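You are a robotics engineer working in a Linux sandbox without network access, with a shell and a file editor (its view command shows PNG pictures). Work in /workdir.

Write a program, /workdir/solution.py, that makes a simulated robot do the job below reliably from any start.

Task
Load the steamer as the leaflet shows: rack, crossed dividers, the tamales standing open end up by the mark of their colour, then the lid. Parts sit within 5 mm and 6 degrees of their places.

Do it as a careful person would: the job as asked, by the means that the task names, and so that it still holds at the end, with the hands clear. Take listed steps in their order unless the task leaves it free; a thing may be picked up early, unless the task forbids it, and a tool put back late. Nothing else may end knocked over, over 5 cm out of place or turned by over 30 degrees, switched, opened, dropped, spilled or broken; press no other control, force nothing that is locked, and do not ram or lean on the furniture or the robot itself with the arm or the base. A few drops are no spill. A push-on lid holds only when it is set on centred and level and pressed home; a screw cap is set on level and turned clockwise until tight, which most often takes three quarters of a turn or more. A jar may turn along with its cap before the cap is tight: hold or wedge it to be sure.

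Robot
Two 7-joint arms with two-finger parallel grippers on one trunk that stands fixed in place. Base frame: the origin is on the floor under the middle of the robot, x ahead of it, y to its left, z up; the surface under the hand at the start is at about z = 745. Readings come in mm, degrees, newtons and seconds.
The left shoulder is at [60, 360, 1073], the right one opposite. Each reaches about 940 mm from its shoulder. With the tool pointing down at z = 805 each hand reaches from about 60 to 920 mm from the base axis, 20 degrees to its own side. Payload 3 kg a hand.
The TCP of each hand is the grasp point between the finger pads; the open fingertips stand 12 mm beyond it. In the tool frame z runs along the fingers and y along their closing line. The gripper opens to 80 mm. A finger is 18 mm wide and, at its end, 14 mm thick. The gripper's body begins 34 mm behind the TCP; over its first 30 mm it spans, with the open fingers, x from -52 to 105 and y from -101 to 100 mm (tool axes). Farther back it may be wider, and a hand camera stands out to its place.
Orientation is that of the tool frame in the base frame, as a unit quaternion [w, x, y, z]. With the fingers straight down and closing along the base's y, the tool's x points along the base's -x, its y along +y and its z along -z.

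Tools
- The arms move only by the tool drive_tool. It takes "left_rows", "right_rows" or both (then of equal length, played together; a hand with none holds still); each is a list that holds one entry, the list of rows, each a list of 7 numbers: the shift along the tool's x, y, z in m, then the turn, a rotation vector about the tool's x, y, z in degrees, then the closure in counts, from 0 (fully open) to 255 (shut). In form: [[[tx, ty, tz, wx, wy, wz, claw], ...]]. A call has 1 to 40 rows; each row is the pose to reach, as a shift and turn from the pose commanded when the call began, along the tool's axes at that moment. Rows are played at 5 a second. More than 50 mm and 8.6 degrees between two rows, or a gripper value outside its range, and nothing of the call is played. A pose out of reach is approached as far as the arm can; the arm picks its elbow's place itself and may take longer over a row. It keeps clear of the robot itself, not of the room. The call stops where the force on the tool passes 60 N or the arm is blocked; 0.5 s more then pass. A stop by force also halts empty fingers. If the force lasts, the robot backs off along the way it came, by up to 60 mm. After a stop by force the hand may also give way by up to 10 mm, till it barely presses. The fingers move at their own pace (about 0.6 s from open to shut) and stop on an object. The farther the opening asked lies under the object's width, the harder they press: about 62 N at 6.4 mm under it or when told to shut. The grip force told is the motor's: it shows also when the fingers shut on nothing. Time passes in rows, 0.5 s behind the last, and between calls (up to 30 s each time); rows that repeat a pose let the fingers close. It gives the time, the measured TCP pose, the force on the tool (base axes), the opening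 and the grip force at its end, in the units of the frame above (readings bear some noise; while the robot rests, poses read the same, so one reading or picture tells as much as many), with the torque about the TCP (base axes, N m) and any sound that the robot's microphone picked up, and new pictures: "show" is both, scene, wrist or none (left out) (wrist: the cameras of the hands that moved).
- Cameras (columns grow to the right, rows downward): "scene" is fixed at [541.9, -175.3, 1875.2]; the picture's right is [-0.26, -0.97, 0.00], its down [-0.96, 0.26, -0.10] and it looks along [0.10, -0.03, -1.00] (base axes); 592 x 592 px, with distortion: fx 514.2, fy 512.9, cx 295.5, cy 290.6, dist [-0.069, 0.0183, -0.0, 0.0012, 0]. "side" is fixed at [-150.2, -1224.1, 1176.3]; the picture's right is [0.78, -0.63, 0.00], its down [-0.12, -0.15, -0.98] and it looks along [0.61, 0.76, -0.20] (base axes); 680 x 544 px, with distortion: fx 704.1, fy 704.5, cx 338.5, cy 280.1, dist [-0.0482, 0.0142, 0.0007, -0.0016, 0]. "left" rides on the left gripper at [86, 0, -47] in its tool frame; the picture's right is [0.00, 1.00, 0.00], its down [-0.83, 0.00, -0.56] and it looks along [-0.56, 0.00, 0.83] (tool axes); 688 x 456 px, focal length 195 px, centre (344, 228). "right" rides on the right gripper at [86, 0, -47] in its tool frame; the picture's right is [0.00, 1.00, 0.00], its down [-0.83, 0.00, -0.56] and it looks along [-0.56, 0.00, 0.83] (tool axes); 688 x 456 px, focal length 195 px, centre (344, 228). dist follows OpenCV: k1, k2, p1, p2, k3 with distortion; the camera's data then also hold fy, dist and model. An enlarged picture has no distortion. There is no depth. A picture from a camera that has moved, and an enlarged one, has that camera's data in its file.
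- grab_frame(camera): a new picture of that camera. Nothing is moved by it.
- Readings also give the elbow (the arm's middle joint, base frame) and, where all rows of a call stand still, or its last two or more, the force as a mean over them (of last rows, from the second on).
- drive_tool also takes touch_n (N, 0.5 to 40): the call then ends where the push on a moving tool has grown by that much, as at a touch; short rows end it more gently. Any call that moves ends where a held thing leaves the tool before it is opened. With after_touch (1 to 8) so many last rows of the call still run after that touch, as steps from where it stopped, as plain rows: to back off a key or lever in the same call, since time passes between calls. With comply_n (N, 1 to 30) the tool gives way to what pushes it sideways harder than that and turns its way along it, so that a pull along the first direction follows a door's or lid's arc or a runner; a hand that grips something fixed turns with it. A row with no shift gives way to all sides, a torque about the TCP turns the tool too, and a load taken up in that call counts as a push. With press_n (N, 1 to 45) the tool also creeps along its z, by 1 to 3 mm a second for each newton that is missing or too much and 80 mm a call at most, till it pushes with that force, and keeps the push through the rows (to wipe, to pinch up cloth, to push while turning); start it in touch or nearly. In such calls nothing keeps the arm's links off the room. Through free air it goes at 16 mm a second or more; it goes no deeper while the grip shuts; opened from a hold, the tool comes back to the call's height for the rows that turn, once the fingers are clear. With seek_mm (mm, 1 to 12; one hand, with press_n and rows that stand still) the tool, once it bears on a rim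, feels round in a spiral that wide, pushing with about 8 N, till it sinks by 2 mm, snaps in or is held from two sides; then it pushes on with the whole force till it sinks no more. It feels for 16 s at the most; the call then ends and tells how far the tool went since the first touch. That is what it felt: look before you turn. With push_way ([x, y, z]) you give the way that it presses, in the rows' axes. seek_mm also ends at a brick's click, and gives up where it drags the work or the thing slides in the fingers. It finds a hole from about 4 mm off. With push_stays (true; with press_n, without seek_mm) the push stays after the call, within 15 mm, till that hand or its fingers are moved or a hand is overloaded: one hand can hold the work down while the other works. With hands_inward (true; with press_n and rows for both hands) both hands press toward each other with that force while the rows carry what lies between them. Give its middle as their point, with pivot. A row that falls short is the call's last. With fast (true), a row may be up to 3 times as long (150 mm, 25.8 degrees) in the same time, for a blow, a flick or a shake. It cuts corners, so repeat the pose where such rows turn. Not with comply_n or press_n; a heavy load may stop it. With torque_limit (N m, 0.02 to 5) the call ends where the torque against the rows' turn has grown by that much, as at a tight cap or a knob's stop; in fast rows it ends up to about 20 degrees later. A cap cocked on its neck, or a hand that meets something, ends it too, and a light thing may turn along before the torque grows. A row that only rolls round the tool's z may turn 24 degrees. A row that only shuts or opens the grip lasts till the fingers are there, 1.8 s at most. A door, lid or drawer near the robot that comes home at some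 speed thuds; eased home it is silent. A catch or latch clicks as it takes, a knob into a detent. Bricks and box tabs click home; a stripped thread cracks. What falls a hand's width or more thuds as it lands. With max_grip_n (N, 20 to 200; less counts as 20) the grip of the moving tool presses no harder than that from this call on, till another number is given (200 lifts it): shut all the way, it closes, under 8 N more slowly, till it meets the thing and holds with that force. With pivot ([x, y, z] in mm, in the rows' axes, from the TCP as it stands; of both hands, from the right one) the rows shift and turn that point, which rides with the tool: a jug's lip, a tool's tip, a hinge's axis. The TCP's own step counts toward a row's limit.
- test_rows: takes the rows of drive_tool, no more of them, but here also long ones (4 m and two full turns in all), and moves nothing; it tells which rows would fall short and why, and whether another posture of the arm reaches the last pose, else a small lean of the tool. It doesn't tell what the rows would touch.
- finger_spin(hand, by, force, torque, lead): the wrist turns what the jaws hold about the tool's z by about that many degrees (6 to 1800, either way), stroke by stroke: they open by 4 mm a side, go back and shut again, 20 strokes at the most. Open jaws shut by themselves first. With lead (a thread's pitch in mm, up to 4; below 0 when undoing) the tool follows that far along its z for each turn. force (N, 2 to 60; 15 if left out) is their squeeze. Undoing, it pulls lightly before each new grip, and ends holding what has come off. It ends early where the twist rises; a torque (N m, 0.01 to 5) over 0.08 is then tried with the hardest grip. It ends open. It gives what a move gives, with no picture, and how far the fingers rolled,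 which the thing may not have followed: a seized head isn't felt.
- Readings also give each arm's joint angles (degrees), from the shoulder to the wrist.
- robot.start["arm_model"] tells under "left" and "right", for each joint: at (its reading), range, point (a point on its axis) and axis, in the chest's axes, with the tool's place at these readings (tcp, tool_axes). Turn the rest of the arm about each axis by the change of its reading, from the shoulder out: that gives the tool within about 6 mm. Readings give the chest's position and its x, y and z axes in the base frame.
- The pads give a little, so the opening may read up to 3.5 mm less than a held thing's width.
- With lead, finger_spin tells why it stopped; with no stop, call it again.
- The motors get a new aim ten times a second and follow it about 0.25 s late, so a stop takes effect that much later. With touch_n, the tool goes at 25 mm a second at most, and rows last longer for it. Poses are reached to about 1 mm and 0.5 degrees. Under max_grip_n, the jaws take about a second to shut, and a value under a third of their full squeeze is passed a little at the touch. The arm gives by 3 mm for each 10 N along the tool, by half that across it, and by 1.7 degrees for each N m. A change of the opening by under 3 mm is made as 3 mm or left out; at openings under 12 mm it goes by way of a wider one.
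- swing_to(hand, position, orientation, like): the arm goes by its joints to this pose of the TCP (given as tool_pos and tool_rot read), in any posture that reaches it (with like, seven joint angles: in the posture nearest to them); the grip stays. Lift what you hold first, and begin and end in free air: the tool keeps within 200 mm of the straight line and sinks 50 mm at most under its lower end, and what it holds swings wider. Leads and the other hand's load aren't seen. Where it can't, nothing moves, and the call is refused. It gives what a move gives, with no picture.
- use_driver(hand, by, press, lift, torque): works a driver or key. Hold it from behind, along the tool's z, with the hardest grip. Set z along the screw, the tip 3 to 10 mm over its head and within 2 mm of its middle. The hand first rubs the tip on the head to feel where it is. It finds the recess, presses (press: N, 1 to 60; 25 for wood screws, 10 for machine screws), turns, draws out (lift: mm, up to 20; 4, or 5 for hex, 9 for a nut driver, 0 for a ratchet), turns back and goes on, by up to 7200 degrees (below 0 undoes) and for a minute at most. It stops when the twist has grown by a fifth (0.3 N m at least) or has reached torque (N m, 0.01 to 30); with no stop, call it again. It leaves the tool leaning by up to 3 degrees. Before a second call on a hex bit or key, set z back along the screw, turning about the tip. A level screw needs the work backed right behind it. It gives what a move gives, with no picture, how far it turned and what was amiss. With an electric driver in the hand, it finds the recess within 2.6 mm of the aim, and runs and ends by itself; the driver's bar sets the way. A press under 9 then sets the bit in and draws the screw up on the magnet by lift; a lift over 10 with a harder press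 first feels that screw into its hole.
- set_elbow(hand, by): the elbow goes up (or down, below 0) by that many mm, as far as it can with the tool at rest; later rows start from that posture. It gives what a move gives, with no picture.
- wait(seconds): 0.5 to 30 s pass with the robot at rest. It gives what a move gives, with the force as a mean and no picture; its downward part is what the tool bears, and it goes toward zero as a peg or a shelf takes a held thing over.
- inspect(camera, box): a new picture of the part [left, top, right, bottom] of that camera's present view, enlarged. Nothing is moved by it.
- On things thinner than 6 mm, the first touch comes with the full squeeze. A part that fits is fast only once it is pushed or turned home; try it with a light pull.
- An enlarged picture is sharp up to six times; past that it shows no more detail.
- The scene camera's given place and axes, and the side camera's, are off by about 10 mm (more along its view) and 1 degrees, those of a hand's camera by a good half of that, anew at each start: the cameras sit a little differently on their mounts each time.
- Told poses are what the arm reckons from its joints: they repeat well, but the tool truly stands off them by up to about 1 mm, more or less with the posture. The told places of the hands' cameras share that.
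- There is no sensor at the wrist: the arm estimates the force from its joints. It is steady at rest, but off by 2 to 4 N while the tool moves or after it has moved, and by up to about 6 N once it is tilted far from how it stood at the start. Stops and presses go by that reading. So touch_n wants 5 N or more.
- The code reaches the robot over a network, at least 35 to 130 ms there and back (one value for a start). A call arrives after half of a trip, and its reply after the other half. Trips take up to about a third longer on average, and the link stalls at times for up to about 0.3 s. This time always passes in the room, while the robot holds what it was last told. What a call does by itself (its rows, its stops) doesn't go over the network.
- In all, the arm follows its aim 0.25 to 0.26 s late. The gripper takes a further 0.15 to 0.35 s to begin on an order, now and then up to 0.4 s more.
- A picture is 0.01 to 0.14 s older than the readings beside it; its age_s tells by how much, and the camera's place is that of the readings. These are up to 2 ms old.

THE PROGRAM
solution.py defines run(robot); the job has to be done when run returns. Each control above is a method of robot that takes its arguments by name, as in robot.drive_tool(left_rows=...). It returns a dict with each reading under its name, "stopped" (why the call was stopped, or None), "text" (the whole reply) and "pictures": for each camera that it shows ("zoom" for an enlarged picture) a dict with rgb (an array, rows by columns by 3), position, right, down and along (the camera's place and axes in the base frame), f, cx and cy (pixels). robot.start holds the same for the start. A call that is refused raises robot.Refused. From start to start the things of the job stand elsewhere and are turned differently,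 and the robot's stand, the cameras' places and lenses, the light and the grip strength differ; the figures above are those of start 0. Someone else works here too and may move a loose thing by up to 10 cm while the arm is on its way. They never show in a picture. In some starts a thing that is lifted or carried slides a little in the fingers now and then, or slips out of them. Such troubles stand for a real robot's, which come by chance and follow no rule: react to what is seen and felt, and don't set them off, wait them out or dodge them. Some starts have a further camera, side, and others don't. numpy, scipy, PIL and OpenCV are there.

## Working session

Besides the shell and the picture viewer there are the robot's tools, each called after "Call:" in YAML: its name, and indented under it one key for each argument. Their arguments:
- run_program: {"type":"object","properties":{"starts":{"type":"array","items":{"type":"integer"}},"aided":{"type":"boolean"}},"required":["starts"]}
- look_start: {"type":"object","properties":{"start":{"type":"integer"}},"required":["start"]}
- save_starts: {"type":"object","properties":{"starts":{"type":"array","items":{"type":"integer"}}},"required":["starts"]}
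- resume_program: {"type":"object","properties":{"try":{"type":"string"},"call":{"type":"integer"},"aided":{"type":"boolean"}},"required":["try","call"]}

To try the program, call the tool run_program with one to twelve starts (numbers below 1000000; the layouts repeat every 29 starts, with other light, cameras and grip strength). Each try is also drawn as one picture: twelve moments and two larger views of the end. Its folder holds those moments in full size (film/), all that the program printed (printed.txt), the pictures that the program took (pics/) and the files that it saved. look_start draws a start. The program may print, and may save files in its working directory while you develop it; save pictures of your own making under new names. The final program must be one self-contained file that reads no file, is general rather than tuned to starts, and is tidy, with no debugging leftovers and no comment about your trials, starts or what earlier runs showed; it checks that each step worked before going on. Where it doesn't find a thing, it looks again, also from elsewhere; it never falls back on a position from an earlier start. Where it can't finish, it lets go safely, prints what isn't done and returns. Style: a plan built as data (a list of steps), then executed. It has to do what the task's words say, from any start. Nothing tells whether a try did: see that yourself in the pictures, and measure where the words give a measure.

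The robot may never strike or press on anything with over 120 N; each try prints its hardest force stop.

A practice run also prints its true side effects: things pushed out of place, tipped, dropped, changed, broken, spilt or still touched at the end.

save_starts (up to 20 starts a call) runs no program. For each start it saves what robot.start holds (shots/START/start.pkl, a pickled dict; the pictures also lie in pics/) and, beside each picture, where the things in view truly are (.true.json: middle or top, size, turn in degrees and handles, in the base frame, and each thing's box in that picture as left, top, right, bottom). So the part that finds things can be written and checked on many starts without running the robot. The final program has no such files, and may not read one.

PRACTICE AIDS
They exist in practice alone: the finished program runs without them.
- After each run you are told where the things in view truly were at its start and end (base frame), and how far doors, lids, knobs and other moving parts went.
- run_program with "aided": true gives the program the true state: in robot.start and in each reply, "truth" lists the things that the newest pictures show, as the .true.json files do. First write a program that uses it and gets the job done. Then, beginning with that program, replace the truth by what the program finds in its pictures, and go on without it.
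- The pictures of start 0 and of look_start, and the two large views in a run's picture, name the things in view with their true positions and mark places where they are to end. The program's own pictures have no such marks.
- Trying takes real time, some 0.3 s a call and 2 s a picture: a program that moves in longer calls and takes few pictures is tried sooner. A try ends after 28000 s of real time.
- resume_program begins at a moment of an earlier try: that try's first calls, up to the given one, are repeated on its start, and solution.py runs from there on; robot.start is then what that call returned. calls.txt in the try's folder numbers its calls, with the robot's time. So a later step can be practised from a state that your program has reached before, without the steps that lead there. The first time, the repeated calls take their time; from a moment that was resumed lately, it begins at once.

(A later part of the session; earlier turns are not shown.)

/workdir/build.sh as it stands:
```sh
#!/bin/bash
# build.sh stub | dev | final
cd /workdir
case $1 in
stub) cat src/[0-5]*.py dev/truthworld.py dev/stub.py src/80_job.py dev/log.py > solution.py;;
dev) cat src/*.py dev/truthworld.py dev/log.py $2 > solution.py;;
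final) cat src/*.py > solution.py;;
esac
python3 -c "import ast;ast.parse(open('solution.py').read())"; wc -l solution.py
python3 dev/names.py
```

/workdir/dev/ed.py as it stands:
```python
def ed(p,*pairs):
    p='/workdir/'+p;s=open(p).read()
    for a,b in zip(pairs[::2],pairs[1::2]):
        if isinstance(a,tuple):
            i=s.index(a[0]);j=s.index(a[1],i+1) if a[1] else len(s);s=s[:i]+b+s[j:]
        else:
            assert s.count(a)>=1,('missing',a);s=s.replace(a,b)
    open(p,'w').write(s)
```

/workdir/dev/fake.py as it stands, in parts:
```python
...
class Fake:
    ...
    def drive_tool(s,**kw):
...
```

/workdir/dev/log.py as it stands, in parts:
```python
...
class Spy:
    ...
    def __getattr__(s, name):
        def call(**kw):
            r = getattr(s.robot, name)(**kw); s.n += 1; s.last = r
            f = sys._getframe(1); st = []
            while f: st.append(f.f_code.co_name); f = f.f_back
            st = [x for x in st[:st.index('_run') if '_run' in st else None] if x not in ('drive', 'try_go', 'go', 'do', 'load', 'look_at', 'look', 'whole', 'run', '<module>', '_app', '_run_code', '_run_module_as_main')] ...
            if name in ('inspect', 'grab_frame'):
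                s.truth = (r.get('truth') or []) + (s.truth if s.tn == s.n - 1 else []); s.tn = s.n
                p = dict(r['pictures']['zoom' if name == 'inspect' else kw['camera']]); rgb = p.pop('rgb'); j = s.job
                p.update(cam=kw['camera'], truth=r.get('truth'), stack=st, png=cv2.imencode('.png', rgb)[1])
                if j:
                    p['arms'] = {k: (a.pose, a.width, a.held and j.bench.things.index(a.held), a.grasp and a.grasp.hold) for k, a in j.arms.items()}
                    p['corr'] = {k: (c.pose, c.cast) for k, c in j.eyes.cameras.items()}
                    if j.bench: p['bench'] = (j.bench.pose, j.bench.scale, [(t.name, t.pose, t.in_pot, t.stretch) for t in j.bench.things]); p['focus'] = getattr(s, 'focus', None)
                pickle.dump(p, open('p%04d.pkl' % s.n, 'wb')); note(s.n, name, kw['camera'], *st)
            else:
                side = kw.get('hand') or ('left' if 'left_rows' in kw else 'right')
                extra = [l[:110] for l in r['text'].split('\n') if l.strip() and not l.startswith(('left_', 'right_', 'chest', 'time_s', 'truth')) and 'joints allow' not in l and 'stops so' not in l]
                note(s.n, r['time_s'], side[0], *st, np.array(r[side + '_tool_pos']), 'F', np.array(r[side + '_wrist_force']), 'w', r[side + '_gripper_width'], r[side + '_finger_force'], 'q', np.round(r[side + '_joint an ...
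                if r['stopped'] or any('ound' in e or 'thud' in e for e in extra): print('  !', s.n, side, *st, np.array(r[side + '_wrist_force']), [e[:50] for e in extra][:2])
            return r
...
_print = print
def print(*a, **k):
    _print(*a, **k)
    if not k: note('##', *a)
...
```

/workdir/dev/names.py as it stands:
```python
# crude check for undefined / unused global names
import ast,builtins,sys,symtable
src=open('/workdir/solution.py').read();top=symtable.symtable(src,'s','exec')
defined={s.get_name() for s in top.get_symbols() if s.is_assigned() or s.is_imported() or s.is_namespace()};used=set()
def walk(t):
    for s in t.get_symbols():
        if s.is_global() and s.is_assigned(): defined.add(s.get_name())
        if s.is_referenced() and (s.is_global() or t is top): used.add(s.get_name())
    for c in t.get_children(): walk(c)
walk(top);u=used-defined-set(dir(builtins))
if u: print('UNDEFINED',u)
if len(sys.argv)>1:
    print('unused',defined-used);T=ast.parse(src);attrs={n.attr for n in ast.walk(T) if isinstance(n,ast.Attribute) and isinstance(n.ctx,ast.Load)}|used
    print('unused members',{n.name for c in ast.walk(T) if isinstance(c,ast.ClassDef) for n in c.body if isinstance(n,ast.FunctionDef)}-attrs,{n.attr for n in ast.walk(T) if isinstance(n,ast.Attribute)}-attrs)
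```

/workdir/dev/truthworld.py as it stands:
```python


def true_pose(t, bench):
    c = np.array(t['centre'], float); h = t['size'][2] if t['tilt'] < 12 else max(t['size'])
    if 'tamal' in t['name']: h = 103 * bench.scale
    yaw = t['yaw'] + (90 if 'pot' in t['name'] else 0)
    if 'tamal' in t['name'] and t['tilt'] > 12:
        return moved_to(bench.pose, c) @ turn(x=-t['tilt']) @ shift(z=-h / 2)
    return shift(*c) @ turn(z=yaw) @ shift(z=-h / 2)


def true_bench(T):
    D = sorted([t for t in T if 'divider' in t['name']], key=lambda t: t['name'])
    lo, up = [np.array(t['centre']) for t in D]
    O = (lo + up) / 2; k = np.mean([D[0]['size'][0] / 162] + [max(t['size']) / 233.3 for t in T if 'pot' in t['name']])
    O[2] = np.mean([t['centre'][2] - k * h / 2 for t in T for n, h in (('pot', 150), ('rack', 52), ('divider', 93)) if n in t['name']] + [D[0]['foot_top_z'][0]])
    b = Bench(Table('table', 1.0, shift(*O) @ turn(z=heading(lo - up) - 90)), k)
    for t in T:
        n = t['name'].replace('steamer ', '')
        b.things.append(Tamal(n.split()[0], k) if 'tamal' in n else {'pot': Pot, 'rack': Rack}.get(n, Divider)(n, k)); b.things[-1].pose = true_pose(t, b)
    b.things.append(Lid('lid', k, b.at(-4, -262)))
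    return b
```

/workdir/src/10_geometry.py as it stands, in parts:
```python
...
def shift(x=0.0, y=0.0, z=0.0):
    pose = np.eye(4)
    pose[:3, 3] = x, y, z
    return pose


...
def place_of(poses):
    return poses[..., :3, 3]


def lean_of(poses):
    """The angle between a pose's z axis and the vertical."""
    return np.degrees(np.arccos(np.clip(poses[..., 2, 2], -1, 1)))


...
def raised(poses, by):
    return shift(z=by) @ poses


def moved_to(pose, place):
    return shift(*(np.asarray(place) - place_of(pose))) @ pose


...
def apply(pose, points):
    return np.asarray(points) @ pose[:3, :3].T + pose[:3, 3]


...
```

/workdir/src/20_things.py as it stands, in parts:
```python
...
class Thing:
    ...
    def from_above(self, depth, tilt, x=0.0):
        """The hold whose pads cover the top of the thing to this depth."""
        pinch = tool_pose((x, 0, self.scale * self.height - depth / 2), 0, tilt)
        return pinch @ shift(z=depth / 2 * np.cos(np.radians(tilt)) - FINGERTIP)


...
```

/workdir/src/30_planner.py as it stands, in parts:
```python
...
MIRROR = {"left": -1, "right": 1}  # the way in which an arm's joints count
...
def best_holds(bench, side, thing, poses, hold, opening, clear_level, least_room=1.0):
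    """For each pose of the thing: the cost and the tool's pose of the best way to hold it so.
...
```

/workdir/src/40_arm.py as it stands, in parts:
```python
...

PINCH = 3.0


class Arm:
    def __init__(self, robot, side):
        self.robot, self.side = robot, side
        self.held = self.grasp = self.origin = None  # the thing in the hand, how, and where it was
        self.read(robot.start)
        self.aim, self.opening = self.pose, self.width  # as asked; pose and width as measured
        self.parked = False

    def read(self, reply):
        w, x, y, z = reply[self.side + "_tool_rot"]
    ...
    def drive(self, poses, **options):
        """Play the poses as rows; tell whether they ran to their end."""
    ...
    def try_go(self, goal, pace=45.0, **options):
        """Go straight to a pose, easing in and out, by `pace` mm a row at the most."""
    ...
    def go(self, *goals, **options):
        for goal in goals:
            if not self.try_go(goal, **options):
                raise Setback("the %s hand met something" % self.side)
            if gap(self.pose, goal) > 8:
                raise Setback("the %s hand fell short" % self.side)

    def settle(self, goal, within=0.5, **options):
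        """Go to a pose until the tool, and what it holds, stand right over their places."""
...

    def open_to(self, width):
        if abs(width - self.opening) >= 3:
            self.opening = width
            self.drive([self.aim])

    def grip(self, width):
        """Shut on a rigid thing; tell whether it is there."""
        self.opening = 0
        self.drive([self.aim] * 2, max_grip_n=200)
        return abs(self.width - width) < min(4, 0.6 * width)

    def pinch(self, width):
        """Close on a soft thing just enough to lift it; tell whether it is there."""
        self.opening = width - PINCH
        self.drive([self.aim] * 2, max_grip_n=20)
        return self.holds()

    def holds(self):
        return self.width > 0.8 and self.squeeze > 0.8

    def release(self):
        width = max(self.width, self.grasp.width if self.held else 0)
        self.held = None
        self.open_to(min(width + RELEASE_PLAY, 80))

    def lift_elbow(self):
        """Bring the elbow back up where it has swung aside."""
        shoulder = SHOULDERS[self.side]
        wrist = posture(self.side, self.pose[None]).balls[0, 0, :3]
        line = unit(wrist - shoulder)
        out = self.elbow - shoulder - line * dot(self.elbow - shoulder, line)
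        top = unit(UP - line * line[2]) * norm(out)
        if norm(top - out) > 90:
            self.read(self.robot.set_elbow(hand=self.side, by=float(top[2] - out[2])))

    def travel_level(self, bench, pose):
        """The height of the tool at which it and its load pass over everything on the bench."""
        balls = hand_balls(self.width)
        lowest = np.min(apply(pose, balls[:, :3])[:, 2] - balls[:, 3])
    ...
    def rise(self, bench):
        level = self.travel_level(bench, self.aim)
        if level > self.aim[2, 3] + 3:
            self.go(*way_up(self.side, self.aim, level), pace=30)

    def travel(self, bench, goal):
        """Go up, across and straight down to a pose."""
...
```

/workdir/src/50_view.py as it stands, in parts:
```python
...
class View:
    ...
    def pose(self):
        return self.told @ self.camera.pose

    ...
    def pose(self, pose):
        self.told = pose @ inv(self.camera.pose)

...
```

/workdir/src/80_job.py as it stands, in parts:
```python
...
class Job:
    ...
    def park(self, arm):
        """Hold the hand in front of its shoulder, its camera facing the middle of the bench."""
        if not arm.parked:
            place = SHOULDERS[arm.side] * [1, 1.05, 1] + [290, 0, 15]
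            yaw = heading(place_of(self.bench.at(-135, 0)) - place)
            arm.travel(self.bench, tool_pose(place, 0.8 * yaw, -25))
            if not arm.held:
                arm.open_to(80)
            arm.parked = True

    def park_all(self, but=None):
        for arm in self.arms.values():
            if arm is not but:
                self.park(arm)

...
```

```bash
cd /workdir && python3 - <<'EOF'
import sys; sys.path.insert(0,'dev')
from ed import ed
ed('src/40_arm.py', "PINCH = 3.0\n", "WEAK_GRIP = 22.0    # N, shut on nothing: such fingers give way to a tamal\nPINCH_FORCE = 3.2   # N, enough to carry one\n",
 "        self.parked = False\n\n    def read", "        self.parked, self.strength = False, None\n\n    def read",
 ("    def open_to(", "    def holds("), '''    def open_to(self, width):
        self.opening = width
        self.drive([self.aim])

    def feel_strength(self):
        self.open_to(0)
        self.strength = self.squeeze
        self.open_to(80)

    def grip(self, width):
        """Shut on a rigid thing; tell whether it is there."""
        self.open_to(0)
        return abs(self.width - width) < min(4, 0.6 * width)

    def pinch(self, width):
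        """Close on a soft thing just enough to lift it; tell whether it is there.

        Strong fingers that are held up short of the opening asked go on to crush it. So they
        close by their smallest step, which passes that opening, from ever nearer to the thing.
        """
        if self.strength < WEAK_GRIP:
            self.open_to(width - 4.5)
            return self.holds()
        start = width + 2.0
        for _ in range(10):
            self.open_to(start)
            start = self.width
            for step in (2.0, 2.3):
                if self.width > start - 0.7:
                    self.open_to(start - step)
            if self.squeeze > min(PINCH_FORCE, self.strength / 9):
                self.opening = self.width + 0.5
                return True
            start -= 0.55 if self.holds() else 1.2
            self.open_to(start + 4.5)
        return False

''')
ed('src/80_job.py', "            arm.open_to(80)\n            views +=", "            arm.feel_strength()\n            views +=")
EOF
cat > dev/x7.py <<'EOF'

def _run(robot):
    job = Job(robot)
    seen = {(t['name'], tuple(t['centre'])): t for t in robot.start['truth']}
    job.bench = job.eyes.bench = b = true_bench(list(seen.values())); rng = np.random.default_rng(1)
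    for side in job.arms:
        arm = job.arms[side]; job.park_all(but=arm); arm.rise(b); arm.feel_strength(); _print('full', arm.strength, end=': ')
        for n, t in enumerate([t for t in b.things if 'tamal' in t.name and apply(inv(b.pose), place_of(t.pose))[1] * MIRROR[side] < 0 and lean_of(t.pose) < 5]):
            cc, p = best_holds(b, side, t, t.pose[None], t.from_above(10, (0, 15, 30)[n % 3]), 42, 0)
            if cc[0] == np.inf: continue
            arm.open_to(41); arm.travel(b, p[0]); arm.settle(p[0])
            for i in range(3):
                n0 = robot.n; ok = arm.pinch(26 * b.scale); o = (robot.n - n0 + 1) // 3, arm.width - 26 * b.scale, arm.squeeze
                arm.try_go(raised(p[0], 12), pace=10); f = arm.squeeze; arm.try_go(p[0], pace=3)
                _print('%d%+.1f/%.0f' % o + ('' if abs(f - o[2]) < 1.5 else '>%.0f' % f), end=' '); arm.release()
                if not ok or f < .8: break
                arm.open_to(41)
            _print('|', end=' ')
        _print(); arm.rise(b)
EOF
sed -i "s/if r\['stopped'\] or any/if r['stopped'] and 'pinch' not in st or any/" dev/log.py; sed -i "s/if x not in ('drive', /if x not in ('open_to', 'drive', /" dev/log.py
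./build.sh dev dev/x7.py
```

```text
1644 solution.py
```

Call:
run_program:
  starts: [90,3,32,7,119,148]
  aided: true

```text
start 90: the program ran to its end; ended at 476 s after 370 calls; force stops 0; side effects: none; picture: runs/045_start90/film.png
truly, at the start (base frame, mm): steamer pot middle [720.0, -81.0, 840.0], turned -94.0 degrees; steamer rack middle [826.0, 174.0, 790.0], turned -91.0 degrees; lower divider middle [819.0, 48.0, 811.0], turned -1.0 degrees; upper divider middle [815.0, -225.0, 811.0], turned -1.0 degrees; green tamal middle [612.0, -408.0, 816.0], turned -91.0 degrees; green tamal middle [614.0, -270.0, 816.0], turned -91.0 degrees; green tamal middle [688.0, 163.0, 816.0], turned -91.0 degrees; red tamal middle [681.0, -340.0, 816.0], turned -91.0 degrees; red tamal middle [687.0, 94.0, 816.0], turned -91.0 degrees; red tamal middle [622.0, 233.0, 816.0], turned -91.0 degrees; pink tamal middle [682.0, -271.0, 816.0], turned -91.0 degrees; pink tamal middle [724.0, 310.0, 806.0], turned 142.0 degrees; pink tamal middle [621.0, 164.0, 816.0], turned -91.0 degrees; yellow tamal middle [706.0, -441.0, 816.0], turned -84.0 degrees; yellow tamal middle [613.0, -339.0, 816.0], turned -91.0 degrees; yellow tamal middle [620.0, 95.0, 816.0], turned -91.0 degrees
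truly, at the end (base frame, mm): steamer pot middle [720.0, -81.0, 840.0], turned -94.0 degrees; steamer rack middle [826.0, 174.0, 790.0], turned -91.0 degrees; lower divider middle [819.0, 47.0, 811.0], turned -1.0 degrees; upper divider middle [815.0, -225.0, 811.0], turned -1.0 degrees; green tamal middle [613.0, -409.0, 816.0], turned -91.0 degrees; green tamal middle [616.0, -270.0, 816.0], turned -91.0 degrees; green tamal middle [689.0, 163.0, 816.0], turned -91.0 degrees; red tamal middle [679.0, -340.0, 816.0], turned -91.0 degrees; red tamal middle [688.0, 93.0, 816.0], turned -91.0 degrees; red tamal middle [624.0, 234.0, 816.0], turned -91.0 degrees; pink tamal middle [681.0, -272.0, 816.0], turned -91.0 degrees; pink tamal middle [724.0, 310.0, 806.0], turned 142.0 degrees; pink tamal middle [619.0, 164.0, 816.0], turned -91.0 degrees; yellow tamal middle [708.0, -440.0, 816.0], turned -86.0 degrees; yellow tamal middle [614.0, -339.0, 816.0], turned -91.0 degrees; yellow tamal middle [619.0, 95.0, 816.0], turned -91.0 degrees
full 48.5: 2-0.7/4 2-0.7/4 2-0.7/4 | 2-0.7/4 2-0.6/4 2-0.6/4 | 2-0.6/4 2-0.7/4 2-0.6/3 | 2-0.7/4 2-0.7/3 2-0.7/4 | 3-1.1/5 2-0.8/4 2-0.7/4 | 2-0.6/4 2-0.6/4 2-0.6/3 | 
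full 35.4: 2-0.8/4 2-0.8/5 2-0.8/4 | 2-0.8/4 2-0.8/4 2-0.8/4 | 2-0.8/4 2-0.8/4 2-0.8/4 | 2-0.7/4 2-0.7/4 2-0.7/4 | 2-0.7/4 2-0.7/4 2-0.6/4 |

start 3: the program ran to its end; ended at 403 s after 312 calls; force stops 0; side effects: none; picture: runs/045_start3/film.png
truly, at the start (base frame, mm): steamer pot middle [720.0, -81.0, 840.0], turned -94.0 degrees; steamer rack middle [826.0, 174.0, 790.0], turned -91.0 degrees; lower divider middle [819.0, 48.0, 811.0], turned -1.0 degrees; upper divider middle [815.0, -225.0, 811.0], turned -1.0 degrees; green tamal middle [612.0, -408.0, 816.0], turned -91.0 degrees; green tamal middle [614.0, -270.0, 816.0], turned -91.0 degrees; green tamal middle [688.0, 163.0, 816.0], turned -91.0 degrees; red tamal middle [681.0, -340.0, 816.0], turned -91.0 degrees; red tamal middle [687.0, 94.0, 816.0], turned -91.0 degrees; red tamal middle [622.0, 233.0, 816.0], turned -91.0 degrees; pink tamal middle [682.0, -271.0, 816.0], turned -91.0 degrees; pink tamal middle [724.0, 310.0, 806.0], turned 142.0 degrees; pink tamal middle [621.0, 164.0, 816.0], turned -91.0 degrees; yellow tamal middle [706.0, -441.0, 816.0], turned -84.0 degrees; yellow tamal middle [613.0, -339.0, 816.0], turned -91.0 degrees; yellow tamal middle [620.0, 95.0, 816.0], turned -91.0 degrees
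truly, at the end (base frame, mm): steamer pot middle [720.0, -81.0, 840.0], turned -94.0 degrees; steamer rack middle [826.0, 174.0, 790.0], turned -91.0 degrees; lower divider middle [819.0, 48.0, 811.0], turned -1.0 degrees; upper divider middle [815.0, -225.0, 811.0], turned -1.0 degrees; green tamal middle [613.0, -408.0, 816.0], turned -91.0 degrees; green tamal middle [615.0, -269.0, 816.0], turned -91.0 degrees; green tamal middle [689.0, 163.0, 816.0], turned -91.0 degrees; red tamal middle [679.0, -340.0, 816.0], turned -91.0 degrees; red tamal middle [686.0, 94.0, 816.0], turned -90.0 degrees; red tamal middle [621.0, 234.0, 816.0], turned -90.0 degrees; pink tamal middle [681.0, -271.0, 816.0], turned -91.0 degrees; pink tamal middle [724.0, 310.0, 806.0], turned 142.0 degrees; pink tamal middle [620.0, 165.0, 816.0], turned -91.0 degrees; yellow tamal middle [707.0, -440.0, 816.0], turned -85.0 degrees; yellow tamal middle [615.0, -339.0, 816.0], turned -90.0 degrees; yellow tamal middle [619.0, 96.0, 816.0], turned -90.0 degrees
full 46.0: 2-0.5/5 2-0.5/4 2-0.5/4 | 2-0.3/4 1-0.5/5 2-0.3/4 | 1-0.3/6 1-0.3/6 1-0.3/6 | 1-0.6/4 2-0.5/4 2-0.3/4 | 1-0.6/5 2-0.3/4 1-0.6/5 | 1-0.1/4 1-0.3/4 1-0.5/6 | 
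full 46.1: 2-0.3/5 1-0.5/5 1-0.1/3 | 1-0.5/3 2-0.6/4 1+0.1/4 | 1-0.5/4 1-0.7/4 2-0.3/5 | 1-0.6/5 2-0.3/4 1-0.6/5 | 2-0.5/4 2-0.5/3 2-0.5/4 |

start 32: the program ran to its end; ended at 469 s after 347 calls; force stops 0; side effects: none; picture: runs/045_start32/film.png
truly, at the start (base frame, mm): steamer pot middle [720.0, -81.0, 840.0], turned -94.0 degrees; steamer rack middle [826.0, 174.0, 790.0], turned -91.0 degrees; lower divider middle [819.0, 48.0, 811.0], turned -1.0 degrees; upper divider middle [815.0, -225.0, 811.0], turned -1.0 degrees; green tamal middle [612.0, -408.0, 816.0], turned -91.0 degrees; green tamal middle [614.0, -270.0, 816.0], turned -91.0 degrees; green tamal middle [688.0, 163.0, 816.0], turned -91.0 degrees; red tamal middle [681.0, -340.0, 816.0], turned -91.0 degrees; red tamal middle [687.0, 94.0, 816.0], turned -91.0 degrees; red tamal middle [622.0, 233.0, 816.0], turned -91.0 degrees; pink tamal middle [682.0, -271.0, 816.0], turned -91.0 degrees; pink tamal middle [724.0, 310.0, 806.0], turned 142.0 degrees; pink tamal middle [621.0, 164.0, 816.0], turned -91.0 degrees; yellow tamal middle [706.0, -441.0, 816.0], turned -84.0 degrees; yellow tamal middle [613.0, -339.0, 816.0], turned -91.0 degrees; yellow tamal middle [620.0, 95.0, 816.0], turned -91.0 degrees
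truly, at the end (base frame, mm): steamer pot middle [720.0, -81.0, 840.0], turned -94.0 degrees; steamer rack middle [826.0, 174.0, 790.0], turned -91.0 degrees; lower divider middle [819.0, 47.0, 811.0], turned -1.0 degrees; upper divider middle [815.0, -225.0, 811.0], turned -1.0 degrees; green tamal middle [611.0, -408.0, 816.0], turned -91.0 degrees; green tamal middle [615.0, -269.0, 816.0], turned -91.0 degrees; green tamal middle [690.0, 163.0, 816.0], turned -91.0 degrees; red tamal middle [680.0, -342.0, 816.0], turned -91.0 degrees; red tamal middle [688.0, 94.0, 816.0], turned -91.0 degrees; red tamal middle [623.0, 233.0, 816.0], turned -90.0 degrees; pink tamal middle [681.0, -271.0, 816.0], turned -91.0 degrees; pink tamal middle [724.0, 310.0, 806.0], turned 142.0 degrees; pink tamal middle [622.0, 165.0, 816.0], turned -91.0 degrees; yellow tamal middle [706.0, -442.0, 816.0], turned -84.0 degrees; yellow tamal middle [614.0, -339.0, 816.0], turned -92.0 degrees; yellow tamal middle [620.0, 95.0, 816.0], turned -91.0 degrees
full 37.3: 3-0.9/4 2-0.6/3 3-0.9/4 | 2-0.6/4 3-0.6/4 2-0.2/3 | 1-0.6/4 3-0.2/4 1-0.2/4 | 2-0.9/4 3-0.9/4 2-0.6/4 | 3-0.9/4 3-0.9/4 3-0.9/4 | 2-0.6/4 3-0.6/4 2-0.2/4 | 
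full 37.7: 1-0.2/4 1-0.2/4 1-0.2/5 | 1-0.6/4 2-0.2/4 1-0.2/4 | 1-0.6/4 2+0.1/4 1-0.2/5 | 1-0.2/4 1-0.2/4 1-0.2/4 | 1-0.2/5 1-0.2/5 1-0.2/4 |

start 7: the program ran to its end; ended at 387 s after 256 calls; force stops 0; side effects: none; picture: runs/045_start7/film.png
truly, at the start (base frame, mm): steamer pot middle [773.0, -39.0, 828.0], turned -90.0 degrees; steamer rack middle [852.0, 235.0, 776.0], turned -90.0 degrees; lower divider middle [847.0, 104.0, 798.0], turned 0.0 degrees; upper divider middle [849.0, -182.0, 798.0], turned 0.0 degrees; green tamal middle [672.0, -401.0, 803.0], turned 136.0 degrees; green tamal middle [642.0, -229.0, 803.0], turned -90.0 degrees; green tamal middle [709.0, 222.0, 803.0], turned -90.0 degrees; red tamal middle [712.0, -301.0, 803.0], turned -90.0 degrees; red tamal middle [710.0, 150.0, 803.0], turned -90.0 degrees; red tamal middle [639.0, 293.0, 803.0], turned -90.0 degrees; pink tamal middle [712.0, -229.0, 803.0], turned -90.0 degrees; pink tamal middle [707.0, 334.0, 803.0], turned -178.0 degrees; pink tamal middle [639.0, 221.0, 803.0], turned -90.0 degrees; yellow tamal middle [766.0, -425.0, 803.0], turned -106.0 degrees; yellow tamal middle [642.0, -301.0, 803.0], turned -90.0 degrees; yellow tamal middle [640.0, 150.0, 803.0], turned -90.0 degrees
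truly, at the end (base frame, mm): steamer pot middle [773.0, -39.0, 828.0], turned -90.0 degrees; steamer rack middle [852.0, 235.0, 776.0], turned -90.0 degrees; lower divider middle [847.0, 104.0, 798.0], turned 0.0 degrees; upper divider middle [849.0, -182.0, 798.0], turned 0.0 degrees; green tamal middle [673.0, -399.0, 803.0], turned 135.0 degrees; green tamal middle [640.0, -230.0, 803.0], turned -90.0 degrees; green tamal middle [709.0, 222.0, 803.0], turned -89.0 degrees; red tamal middle [712.0, -300.0, 803.0], turned -90.0 degrees; red tamal middle [709.0, 151.0, 803.0], turned -90.0 degrees; red tamal middle [638.0, 293.0, 803.0], turned -90.0 degrees; pink tamal middle [712.0, -229.0, 803.0], turned -90.0 degrees; pink tamal middle [705.0, 334.0, 803.0], turned -178.0 degrees; pink tamal middle [640.0, 220.0, 803.0], turned -90.0 degrees; yellow tamal middle [767.0, -426.0, 803.0], turned -105.0 degrees; yellow tamal middle [642.0, -301.0, 803.0], turned -90.0 degrees; yellow tamal middle [640.0, 148.0, 803.0], turned -90.0 degrees
full 16.6: 0-2.0/5 0-2.4/6 0-2.3/5 | 0-2.3/6 0-2.2/5 0-2.3/5 | 0-1.9/6 0-2.3/5 0-2.2/5 | 0-2.2/6 0-2.3/5 0-2.4/5 | 0-2.2/4 0-2.3/5 0-2.0/5 | 0-2.5/5 0-2.3/5 0-2.3/5 | 
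full 16.2: 0-2.2/5 0-2.3/6 0-2.4/4 | 0-2.2/5 0-2.1/6 0-2.3/6 | 0-2.0/5 0-2.0/6 0-2.3/6 | 0-2.3/6 0-2.2/5 0-2.4/6 | 0-2.0/5 0-2.4/6 0-2.4/5 | 0-1.9/5   ! 253 left [ 0.9 -2.2 -3.3] ['stopped in row 3 (left hand): the held thing left ']
0-2.3/6>0 |

start 119: the program ran to its end; ended at 489 s after 381 calls; force stops 0; side effects: ts tamal green0 broken; ts tamal green1 broken; ts tamal green2 broken; ts tamal red0 broken; ts tamal red1 broken; ts tamal red2 broken; picture: runs/045_start119/film.png
truly, at the start (base frame, mm): steamer pot middle [720.0, -81.0, 840.0], turned -94.0 degrees; steamer rack middle [826.0, 174.0, 790.0], turned -91.0 degrees; lower divider middle [819.0, 48.0, 811.0], turned -1.0 degrees; upper divider middle [815.0, -225.0, 811.0], turned -1.0 degrees; green tamal middle [612.0, -408.0, 816.0], turned -91.0 degrees; green tamal middle [614.0, -270.0, 816.0], turned -91.0 degrees; green tamal middle [688.0, 163.0, 816.0], turned -91.0 degrees; red tamal middle [681.0, -340.0, 816.0], turned -91.0 degrees; red tamal middle [687.0, 94.0, 816.0], turned -91.0 degrees; red tamal middle [622.0, 233.0, 816.0], turned -91.0 degrees; pink tamal middle [682.0, -271.0, 816.0], turned -91.0 degrees; pink tamal middle [724.0, 310.0, 806.0], turned 142.0 degrees; pink tamal middle [621.0, 164.0, 816.0], turned -91.0 degrees; yellow tamal middle [706.0, -441.0, 816.0], turned -84.0 degrees; yellow tamal middle [613.0, -339.0, 816.0], turned -91.0 degrees; yellow tamal middle [620.0, 95.0, 816.0], turned -91.0 degrees
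truly, at the end (base frame, mm): steamer pot middle [720.0, -81.0, 840.0], turned -94.0 degrees; steamer rack middle [826.0, 174.0, 790.0], turned -91.0 degrees; lower divider middle [819.0, 47.0, 811.0], turned -1.0 degrees; upper divider middle [815.0, -225.0, 811.0], turned -1.0 degrees; green tamal middle [612.0, -408.0, 816.0], turned -92.0 degrees; green tamal middle [615.0, -270.0, 816.0], turned -91.0 degrees; green tamal middle [688.0, 163.0, 816.0], turned -91.0 degrees; red tamal middle [681.0, -340.0, 816.0], turned -91.0 degrees; red tamal middle [687.0, 94.0, 816.0], turned -91.0 degrees; red tamal middle [621.0, 233.0, 816.0], turned -91.0 degrees; pink tamal middle [682.0, -271.0, 816.0], turned -90.0 degrees; pink tamal middle [724.0, 310.0, 806.0], turned 142.0 degrees; pink tamal middle [621.0, 165.0, 816.0], turned -91.0 degrees; yellow tamal middle [708.0, -440.0, 816.0], turned -87.0 degrees; yellow tamal middle [614.0, -338.0, 816.0], turned -91.0 degrees; yellow tamal middle [620.0, 95.0, 816.0], turned -91.0 degrees
full 26.3: 4-6.8/15>0 | 2-1.3/3 3-7.3/12>0 | 4-1.3/3 2-7.0/13>0 | 10-0.6/0 | 4-6.6/17>0 | 3-2.9/6 4-2.0/3 5-2.2/4 | 
full 28.9: 4-1.3/4 3-2.9/6 5-8.0/14>0 | 4-1.3/3 4-7.5/12>0 | 5-1.5/4 3-7.0/13>0 | 4-2.9/5>0 | 4-1.3/3 4-1.3/3 3-1.3/3 |

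start 148: the program ran to its end; ended at 529 s after 424 calls; force stops 0; side effects: none; picture: runs/045_start148/film.png
truly, at the start (base frame, mm): steamer pot middle [720.0, -81.0, 840.0], turned -94.0 degrees; steamer rack middle [826.0, 174.0, 790.0], turned -91.0 degrees; lower divider middle [819.0, 48.0, 811.0], turned -1.0 degrees; upper divider middle [815.0, -225.0, 811.0], turned -1.0 degrees; green tamal middle [612.0, -408.0, 816.0], turned -91.0 degrees; green tamal middle [614.0, -270.0, 816.0], turned -91.0 degrees; green tamal middle [688.0, 163.0, 816.0], turned -91.0 degrees; red tamal middle [681.0, -340.0, 816.0], turned -91.0 degrees; red tamal middle [687.0, 94.0, 816.0], turned -91.0 degrees; red tamal middle [622.0, 233.0, 816.0], turned -91.0 degrees; pink tamal middle [682.0, -271.0, 816.0], turned -91.0 degrees; pink tamal middle [724.0, 310.0, 806.0], turned 142.0 degrees; pink tamal middle [621.0, 164.0, 816.0], turned -91.0 degrees; yellow tamal middle [706.0, -441.0, 816.0], turned -84.0 degrees; yellow tamal middle [613.0, -339.0, 816.0], turned -91.0 degrees; yellow tamal middle [620.0, 95.0, 816.0], turned -91.0 degrees
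truly, at the end (base frame, mm): steamer pot middle [720.0, -81.0, 840.0], turned -94.0 degrees; steamer rack middle [826.0, 174.0, 790.0], turned -91.0 degrees; lower divider middle [819.0, 47.0, 811.0], turned -1.0 degrees; upper divider middle [815.0, -225.0, 811.0], turned -1.0 degrees; green tamal middle [611.0, -408.0, 816.0], turned -91.0 degrees; green tamal middle [616.0, -270.0, 816.0], turned -91.0 degrees; green tamal middle [689.0, 164.0, 816.0], turned -91.0 degrees; red tamal middle [679.0, -340.0, 816.0], turned -91.0 degrees; red tamal middle [688.0, 94.0, 816.0], turned -92.0 degrees; red tamal middle [622.0, 233.0, 816.0], turned -91.0 degrees; pink tamal middle [682.0, -271.0, 816.0], turned -90.0 degrees; pink tamal middle [724.0, 310.0, 806.0], turned 142.0 degrees; pink tamal middle [622.0, 164.0, 816.0], turned -91.0 degrees; yellow tamal middle [708.0, -440.0, 816.0], turned -85.0 degrees; yellow tamal middle [615.0, -339.0, 816.0], turned -91.0 degrees; yellow tamal middle [622.0, 95.0, 816.0], turned -91.0 degrees
full 33.8: 3-0.9/4 4-0.9/4 2-0.9/3 | 3-0.6/3 3-0.6/4 2-0.4/3 | 1-0.6/4 3-0.6/3 3-0.6/4 | 2-0.6/3 3-1.1/4 2-0.9/3 | 3-1.1/4 3-1.1/4 3-1.1/4 | 2-0.4/4 3-0.6/4 3-0.6/4 | 
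full 31.7: 3-0.4/4 3-0.4/3 3-0.4/3 | 3-0.6/4 3-0.4/4 3-0.4/4 | 3-0.6/4 2-0.4/4 3-0.6/3 | 2-0.4/4 3-0.6/4 2-0.4/3 | 1-0.6/4 2-0.4/3 1-0.6/3 |
```

```bash
cd /workdir && awk '/ pinch /{x=$0;sub(/.* w /,"",x);s=(x~/stopped/)?"S":"";sub(/ q .*/,"",x);sub(/ /,"/",x);printf "%s%s ",x,s;p=1;next} p{print "";p=0}' runs/045_start119/log.txt
```

```text
29.0/0.1 26.2/0.4 32.2/0.1 28.3/0.0 25.8/1.8 32.7/0.0 27.6/0.3 25.3/2.2S 31.5/0.0 27.4/0.1 19.8/14.7S 
28.3/0.2 25.8/2.1 31.7/0.1 27.8/0.2 25.3/3.0S 
28.5/0.1 26.0/1.8 32.9/0.0 27.8/0.4 25.5/2.3S 31.5/0.1 27.6/0.6 19.3/11.9S 
28.8/0.1 26.0/1.0 33.1/0.0 28.3/0.0 25.8/1.8 32.7/0.2 27.6/0.5 25.3/2.2S 31.5/0.0 27.4/0.1 25.3/3.1S 
28.3/0.3 25.8/1.7 31.7/0.1 27.8/0.5 19.6/12.9S 
29.0/0.0 26.2/1.2 33.4/0.1 28.3/0.0 25.8/1.6 32.7/0.1 27.6/0.2 25.3/2.1S 31.3/0.1 27.4/0.2 25.8/0.1 30.6/0.1 26.7/0.0 23.7/0.1 29.7/0.1 25.8/0.1 22.8/0.1 28.8/0.2 24.6/0.0 21.6/0.0 27.6/0.1 23.7/0.1 20.9/0.5 26.9/0.1 23.0/0.1 20.2/1.4 27.4/0.1 22.3/0.0 20.0/2.3S 26.0/0.1 
29.0/0.0 26.2/1.0 33.1/0.0 28.3/0.1 25.5/2.0 32.7/0.0 27.6/0.4 25.3/2.8S 31.3/0.1 27.4/0.0 20.0/16.8S 
29.0/0.6 26.0/1.3 33.1/0.2 28.1/0.1 25.5/2.0 31.5/0.1 27.6/0.1 23.7/6.0S 
28.5/0.0 25.8/1.1 32.9/0.1 27.8/0.1 25.3/1.8 32.2/0.1 27.1/0.6 24.8/2.0S 30.8/0.1 26.9/0.5 24.6/3.2S 
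28.5/0.1 25.8/0.1 31.7/0.1 27.6/0.1 25.1/1.3 31.1/0.1 27.1/0.2 24.6/2.3 30.6/0.1 26.7/0.0 24.4/2.8S 30.6/0.1 26.5/0.4 24.4/3.7S 
29.0/0.1 26.2/1.0 33.4/0.1 28.3/0.0 25.8/2.0 31.7/0.0 27.8/0.0 25.5/2.7S 31.5/0.1 27.6/0.1 25.3/3.7S 
28.3/0.0 25.8/1.6 31.7/0.1 27.8/0.1 25.5/2.1S 31.5/0.0 27.6/0.1 23.7/5.7 
28.8/0.1 26.0/0.2 32.0/0.2 27.8/0.2 25.3/1.0 32.2/0.0 27.4/0.3 24.8/2.5 31.7/0.0 26.9/0.5 24.6/2.4S 30.6/0.0 26.7/0.1 18.6/14.2S 
29.2/0.1 26.5/0.8 32.4/0.1 28.3/0.1 26.0/2.1 32.0/0.0 27.8/0.4 25.5/2.9S 31.5/0.2 27.6/0.0 25.3/3.4S 
28.3/0.1 26.0/1.6S 32.0/0.0 27.8/0.2 25.5/2.7S 31.5/0.1 27.6/0.2 25.3/3.0S 31.5/0.1 27.6/0.1 19.1/12.2S 
28.8/0.1 26.0/1.1 33.1/0.2 28.1/0.1 25.5/1.8 32.7/0.0 27.6/0.1 25.3/2.9S 31.3/0.1 27.4/0.4 25.1/3.0S 31.1/0.1 27.1/0.5 25.1/3.5S 
29.2/0.0 26.2/0.6 32.2/0.1 28.3/0.1 25.8/1.8 31.7/0.0 27.8/0.1 19.6/13.0S 
29.2/0.1 26.5/1.2 33.4/0.0 28.3/0.0 25.8/1.1 31.7/0.1 27.8/0.4 25.3/2.8 31.5/0.1 27.6/0.2 23.7/5.3S 
28.3/0.1 25.8/1.0 31.7/0.1 27.8/0.0 25.5/3.2S 31.5/0.1 27.6/0.3 25.3/2.7S 31.5/0.1 27.6/0.4 25.3/3.4S 
28.3/0.1 25.8/1.2 31.7/0.1 27.8/0.0 25.3/2.2S 31.5/0.1 27.4/0.1 25.3/3.2S 31.3/0.0 27.4/0.7 25.3/3.3S 
28.3/0.1 25.8/2.0 32.7/0.1 27.6/0.3 25.5/3.0S 31.5/0.1 27.6/0.3 25.3/3.3S 
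```

```bash
cd /workdir && for s in 90 3 32 148; do grep ' pinch ' runs/045_start$s/log.txt | grep -c stopped; done; cat > dev/x5.py <<'EOF'

def _run(robot):
    job = Job(robot); R = robot.robot
    seen = {(t['name'], tuple(t['centre'])): t for t in robot.start['truth']}
    job.bench = job.eyes.bench = b = true_bench(list(seen.values())); rng = np.random.default_rng(1); T = [0]
    def row(ws, zs=[0] * 40, **k):
        r = R.drive_tool(**{side + '_rows': [[[0,0,z/1000,0,0,0,255*(1-w/80)] for w, z in zip(ws, zs)]]}, **k); arm.read(r); arm.opening = ws[-1]; T.append(r['time_s'])
        arm.aim = arm.aim @ shift(z=zs[len(ws) - 1])
        if r['stopped']: arm.aim = moved_to(arm.aim, place_of(arm.pose))
        return r[side + '_gripper_width'], r[side + '_finger_force'], 'S' if r['stopped'] else ''
    def close(P, W):
        A = W - 4.6; U = A + 2.0
        if P == 0: return row([A, U, U], [1.5] * 3)
        if P == 1: return row([W + 1.3, A, U, U], [0, 1.5, 1.5, 1.5])
        if P == 2: return row([W + 1.3, A, A, U, U], [0, 1.5, 0, 0, 0])
    for side in job.arms:
        arm = job.arms[side]; job.park_all(but=arm); arm.robot = R; arm.rise(b)
        if side == 'right':
            for P in range(3):
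                for i in range(7): row([41]); W = row([30])[0]; print('%.1f' % (close(P, W)[0] - W), end=' ')
                print('|', end=' ')
            print()
        for n, t in enumerate([t for t in b.things if 'tamal' in t.name and apply(inv(b.pose), place_of(t.pose))[1] * MIRROR[side] < 0 and lean_of(t.pose) < 5]):
            cc, p = best_holds(b, side, t, t.pose[None], t.from_above(10, 10), 42, 0)
            if cc[0] == np.inf: continue
            P = n % 3; print(P, end=': '); c = 26 * b.scale + .3
            arm.open_to(41); arm.travel(b, p[0]); arm.settle(p[0])
            for i in range(8):
                W = row([c + 2.2])[0]; o = close(P, W)
                print('%.1f>%.1f/%.0f%s' % (W - 20, o[0] - 20, *o[1:]), end=' ')
                arm.opening = 41; arm.drive([arm.aim, p[0] @ shift(y=rng.normal(0, .4))])
                if o[0] < 21: break
            print()
        arm.rise(b)
EOF
./build.sh dev dev/x5.py
```

```text
0
0
6
6
1659 solution.py
```

Call:
run_program:
  starts: [119,61]
  aided: true

```text
start 119: the program ran to its end; ended at 547 s after 389 calls; force stops 0; side effects: ts tamal green0 broken; ts tamal green1 broken; ts tamal green2 broken; ts tamal red0 broken; ts tamal red1 broken; ts tamal red2 broken; picture: runs/046_start119/film.png
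truly, at the start (base frame, mm): steamer pot middle [720.0, -81.0, 840.0], turned -94.0 degrees; steamer rack middle [826.0, 174.0, 790.0], turned -91.0 degrees; lower divider middle [819.0, 48.0, 811.0], turned -1.0 degrees; upper divider middle [815.0, -225.0, 811.0], turned -1.0 degrees; green tamal middle [612.0, -408.0, 816.0], turned -91.0 degrees; green tamal middle [614.0, -270.0, 816.0], turned -91.0 degrees; green tamal middle [688.0, 163.0, 816.0], turned -91.0 degrees; red tamal middle [681.0, -340.0, 816.0], turned -91.0 degrees; red tamal middle [687.0, 94.0, 816.0], turned -91.0 degrees; red tamal middle [622.0, 233.0, 816.0], turned -91.0 degrees; pink tamal middle [682.0, -271.0, 816.0], turned -91.0 degrees; pink tamal middle [724.0, 310.0, 806.0], turned 142.0 degrees; pink tamal middle [621.0, 164.0, 816.0], turned -91.0 degrees; yellow tamal middle [706.0, -441.0, 816.0], turned -84.0 degrees; yellow tamal middle [613.0, -339.0, 816.0], turned -91.0 degrees; yellow tamal middle [620.0, 95.0, 816.0], turned -91.0 degrees
truly, at the end (base frame, mm): steamer pot middle [720.0, -81.0, 840.0], turned -94.0 degrees; steamer rack middle [826.0, 174.0, 790.0], turned -91.0 degrees; lower divider middle [819.0, 48.0, 811.0], turned -1.0 degrees; upper divider middle [815.0, -225.0, 811.0], turned -1.0 degrees; green tamal middle [612.0, -408.0, 816.0], turned -91.0 degrees; green tamal middle [615.0, -270.0, 816.0], turned -92.0 degrees; green tamal middle [688.0, 163.0, 816.0], turned -91.0 degrees; red tamal middle [680.0, -340.0, 816.0], turned -91.0 degrees; red tamal middle [687.0, 94.0, 816.0], turned -91.0 degrees; red tamal middle [622.0, 233.0, 816.0], turned -91.0 degrees; pink tamal middle [682.0, -271.0, 816.0], turned -92.0 degrees;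 pink tamal middle [724.0, 310.0, 806.0], turned 142.0 degrees; pink tamal middle [621.0, 164.0, 816.0], turned -91.0 degrees; yellow tamal middle [706.0, -441.0, 816.0], turned -84.0 degrees; yellow tamal middle [613.0, -339.0, 816.0], turned -91.0 degrees; yellow tamal middle [619.0, 95.0, 816.0], turned -91.0 degrees
-3.0 -3.0 -3.0 -3.0 -3.0 -3.0 -3.0 | -3.0 -3.0 -3.0 -3.0 -3.0 -3.0 -3.0 | -1.8 -1.8 -1.8 -1.8 -1.8 -1.8 -1.8 | 
0: 9.0>5.1/4 9.0>6.5/1 9.4>6.7/1 8.8>6.0/0 9.0>6.9/0 9.0>6.9/0 9.0>6.9/0 9.0>6.9/0 
1: 9.0>4.8/3 9.0>6.2/0 9.2>7.1/0 9.2>7.1/0 9.2>7.1/0 9.2>7.1/0 9.2>7.1/0 9.2>7.1/0 
2: 9.2>5.3/4 9.2>6.5/0 9.4>7.4/0 9.4>7.4/0 9.4>7.4/0 9.4>7.4/0 9.4>7.4/0 9.4>7.4/0 
0: 9.4>6.9/1 8.8>4.8/4 9.0>6.0/0 9.0>6.0/0 9.0>6.0/0 9.0>6.0/0 9.0>6.0/0 9.0>6.0/0 
1: 9.0>6.2/1 9.2>6.7/1 8.8>5.1/5 9.0>6.5/2 9.4>5.3/4 9.2>5.1/3 9.2>4.8/3 9.0>6.0/0 
2: 9.2>6.2/0 9.2>7.4/0 9.2>7.4/0 9.2>7.4/0 9.2>7.4/0 9.2>7.4/0 9.2>7.4/0 9.2>7.4/0 
0: 9.0>6.2/0 9.2>7.1/0 9.2>7.1/0 9.2>7.1/0 9.2>7.1/0 9.2>7.1/0 9.2>7.1/0 9.2>7.1/0 
1: 9.2>6.5/0 9.4>6.5/0 9.4>6.5/0 9.4>6.5/0 9.4>6.5/0 9.4>6.5/0 9.4>6.5/0 9.4>6.5/0 
2: 9.4>6.5/0 9.4>7.6/0 9.4>7.6/0 9.4>7.6/0 9.4>7.6/0 9.4>7.6/0 9.4>7.6/0 9.4>7.6/0 
1: 9.4>6.9/1 8.8>4.8/4 9.0>5.1/4 9.2>5.3/4 9.2>5.1/4 9.2>5.1/4 9.2>5.3/4 9.2>6.7/2 
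2: 8.8>4.8/4 9.0>5.1/4 9.2>5.3/4 9.2>5.3/3 9.2>5.1/3 9.2>6.5/0 9.4>7.4/0 9.4>7.4/0

start 61: the program ran to its end; ended at 559 s after 393 calls; force stops 0; side effects: ts tamal green0 broken; ts tamal green2 broken; ts tamal red0 broken; ts tamal red1 broken; ts tamal red2 broken; ts tamal pink2 broken; picture: runs/046_start61/film.png
truly, at the start (base frame, mm): steamer pot middle [720.0, -81.0, 840.0], turned -94.0 degrees; steamer rack middle [826.0, 174.0, 790.0], turned -91.0 degrees; lower divider middle [819.0, 48.0, 811.0], turned -1.0 degrees; upper divider middle [815.0, -225.0, 811.0], turned -1.0 degrees; green tamal middle [612.0, -408.0, 816.0], turned -91.0 degrees; green tamal middle [614.0, -270.0, 816.0], turned -91.0 degrees; green tamal middle [688.0, 163.0, 816.0], turned -91.0 degrees; red tamal middle [681.0, -340.0, 816.0], turned -91.0 degrees; red tamal middle [687.0, 94.0, 816.0], turned -91.0 degrees; red tamal middle [622.0, 233.0, 816.0], turned -91.0 degrees; pink tamal middle [682.0, -271.0, 816.0], turned -91.0 degrees; pink tamal middle [724.0, 310.0, 806.0], turned 142.0 degrees; pink tamal middle [621.0, 164.0, 816.0], turned -91.0 degrees; yellow tamal middle [706.0, -441.0, 816.0], turned -84.0 degrees; yellow tamal middle [613.0, -339.0, 816.0], turned -91.0 degrees; yellow tamal middle [620.0, 95.0, 816.0], turned -91.0 degrees
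truly, at the end (base frame, mm): steamer pot middle [720.0, -81.0, 840.0], turned -94.0 degrees; steamer rack middle [826.0, 174.0, 790.0], turned -91.0 degrees; lower divider middle [819.0, 48.0, 811.0], turned -1.0 degrees; upper divider middle [815.0, -225.0, 811.0], turned -1.0 degrees; green tamal middle [613.0, -408.0, 816.0], turned -91.0 degrees; green tamal middle [615.0, -270.0, 816.0], turned -92.0 degrees; green tamal middle [689.0, 163.0, 816.0], turned -91.0 degrees; red tamal middle [678.0, -340.0, 816.0], turned -91.0 degrees; red tamal middle [687.0, 94.0, 816.0], turned -91.0 degrees; red tamal middle [622.0, 233.0, 816.0], turned -91.0 degrees; pink tamal middle [683.0, -271.0, 816.0], turned -91.0 degrees; pink tamal middle [724.0, 310.0, 806.0], turned 142.0 degrees; pink tamal middle [622.0, 165.0, 816.0], turned -91.0 degrees; yellow tamal middle [706.0, -441.0, 816.0], turned -84.0 degrees; yellow tamal middle [613.0, -339.0, 816.0], turned -91.0 degrees; yellow tamal middle [619.0, 95.0, 816.0], turned -91.0 degrees
-3.0 -3.0 -3.0 -3.0 -3.0 -3.0 -3.0 | -3.0 -3.0 -3.0 -3.0 -3.0 -3.0 -3.0 | -2.0 -2.0 -2.0 -2.0 -2.0 -2.0 -2.0 | 
0: 8.9>6.5/3 9.6>5.8/5 8.9>5.8/5 8.9>6.2/0 9.2>7.2/0 9.2>7.2/0 9.2>7.2/0 9.2>7.2/0 
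1: 9.2>5.2/5 9.2>6.5/1 9.6>5.5/4 9.6>5.5/5 9.6>5.5/5 9.6>5.5/4 9.2>6.5/1 8.6>6.2/2 
2: 9.2>5.5/5 9.2>5.5/6 9.6>5.5/5 9.6>5.8/5 8.6>5.8/0 8.9>6.9/0 8.9>6.9/0 8.9>6.9/0 
0: 8.9>6.5/2 9.2>6.9/1 8.6>6.2/3 9.2>5.2/4 9.2>5.2/5 9.2>6.5/1 9.6>5.5/4 9.6>5.5/4 
1: 9.2>6.9/1 8.9>6.2/0 9.2>6.2/0 9.2>6.2/0 9.2>6.2/0 9.2>6.2/0 9.2>6.2/0 9.2>6.2/0 
2: 9.2>6.2/0 9.2>7.2/0 9.2>7.2/0 9.2>7.2/0 9.2>7.2/0 9.2>7.2/0 9.2>7.2/0 9.2>7.2/0 
0: 8.9>6.5/2 9.2>6.9/2 8.9>6.2/0 9.2>7.2/0 9.2>7.2/0 9.2>7.2/0 9.2>7.2/0 9.2>7.2/0 
1: 9.2>5.5/6 9.2>6.9/2 8.9>6.2/0 9.2>7.2/0 9.2>7.2/0 9.2>7.2/0 9.2>7.2/0 9.2>7.2/0 
2: 9.2>5.5/6 9.2>6.2/0 9.2>7.2/0 9.2>7.2/0 9.2>7.2/0 9.2>7.2/0 9.2>7.2/0 9.2>7.2/0 
1: 9.2>5.5/6 9.6>5.5/6 8.6>6.2/3 9.2>5.5/5 9.2>6.9/2 8.9>6.2/0 9.2>7.2/0 9.2>7.2/0 
2: 9.2>5.5/5 9.6>6.2/3 9.2>5.5/6 9.2>7.2/0 9.2>7.2/0 9.2>7.2/0 9.2>7.2/0 9.2>7.2/0
```

```bash
cd /workdir && cat > dev/x5.py <<'EOF'

def _run(robot):
    job = Job(robot); R = robot.robot
    seen = {(t['name'], tuple(t['centre'])): t for t in robot.start['truth']}
    job.bench = job.eyes.bench = b = true_bench(list(seen.values())); k = b.scale
    def force(n=4):
        o = []
        for i in range(n): arm.read(R.wait(seconds=.5)); o.append(arm.squeeze)
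        return np.mean(o)
    def touch(start, enough):
        for _ in range(12):
            arm.open_to(start + 4); arm.open_to(start); start = arm.width
            for step in (1.9, 2.2):
                if arm.width > start - .7: arm.open_to(start - step)
            f = force(3) if arm.squeeze > .25 else 0
            if f > enough: break
            start -= .4 if f > .4 else .8
        return f
    side = 'right'; arm = job.arms[side]; job.park_all(but=arm); arm.rise(b); arm.feel_strength(); print('k', k, arm.strength)
    for n, t in enumerate([t for t in b.things if 'tamal' in t.name and apply(inv(b.pose), place_of(t.pose))[1] * MIRROR[side] < 0 and lean_of(t.pose) < 5]):
        cc, p = best_holds(b, side, t, t.pose[None], t.from_above(10, 0), 46, 0); p = p[0]
        if cc[0] == np.inf: continue
        arm.open_to(41); arm.travel(b, p); arm.settle(p)
        if n == 0:
            w = 26 * k
            for d in (3, 6, 10, 13, 16, 20, 25, 32, 40):
                arm.open_to(44); arm.go(raised(p, 10 - d), pace=5); f = touch(w + 7, 1.0); w = arm.width; _print('%d:%.1f/%.1f' % (d, w, f), end=' ')
        elif n in (1, 2):
            arm.go(raised(p, 4), pace=5); f = touch(26 * k + 2.5, 1.0); arm.opening = arm.width + 1.2
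            for d in range(6, 22, 2):
                arm.try_go(raised(p, 10 - d), pace=2); _print('%d:%.1f/%.1f/%.0f' % (d, arm.width, arm.squeeze, robot.last['right_wrist_force'][2]), end=' ')
                if robot.last['right_wrist_force'][2] > 12: break
        else:
            f = touch(26 * k + 2.8, (.5, .9, 1.4)[n - 3]); _print('%.1f/%.1f' % (arm.width, f), end=' '); arm.opening = arm.width + .8
            arm.try_go(raised(p, 10), pace=10); _print('%.1f' % force(), end=' ')
            arm.try_go(raised(p, 180), pace=30); _print('%.1f' % force(), end=' ')
            arm.try_go(shift(0, 200, 180) @ p); arm.try_go(raised(p, 180)); _print('%.1f' % force(), end=' ')
            arm.try_go(raised(p, 2), pace=20)
        arm.open_to(44); _print()
    arm.rise(b)
EOF
./build.sh dev dev/x5.py
```

```text
1665 solution.py
```

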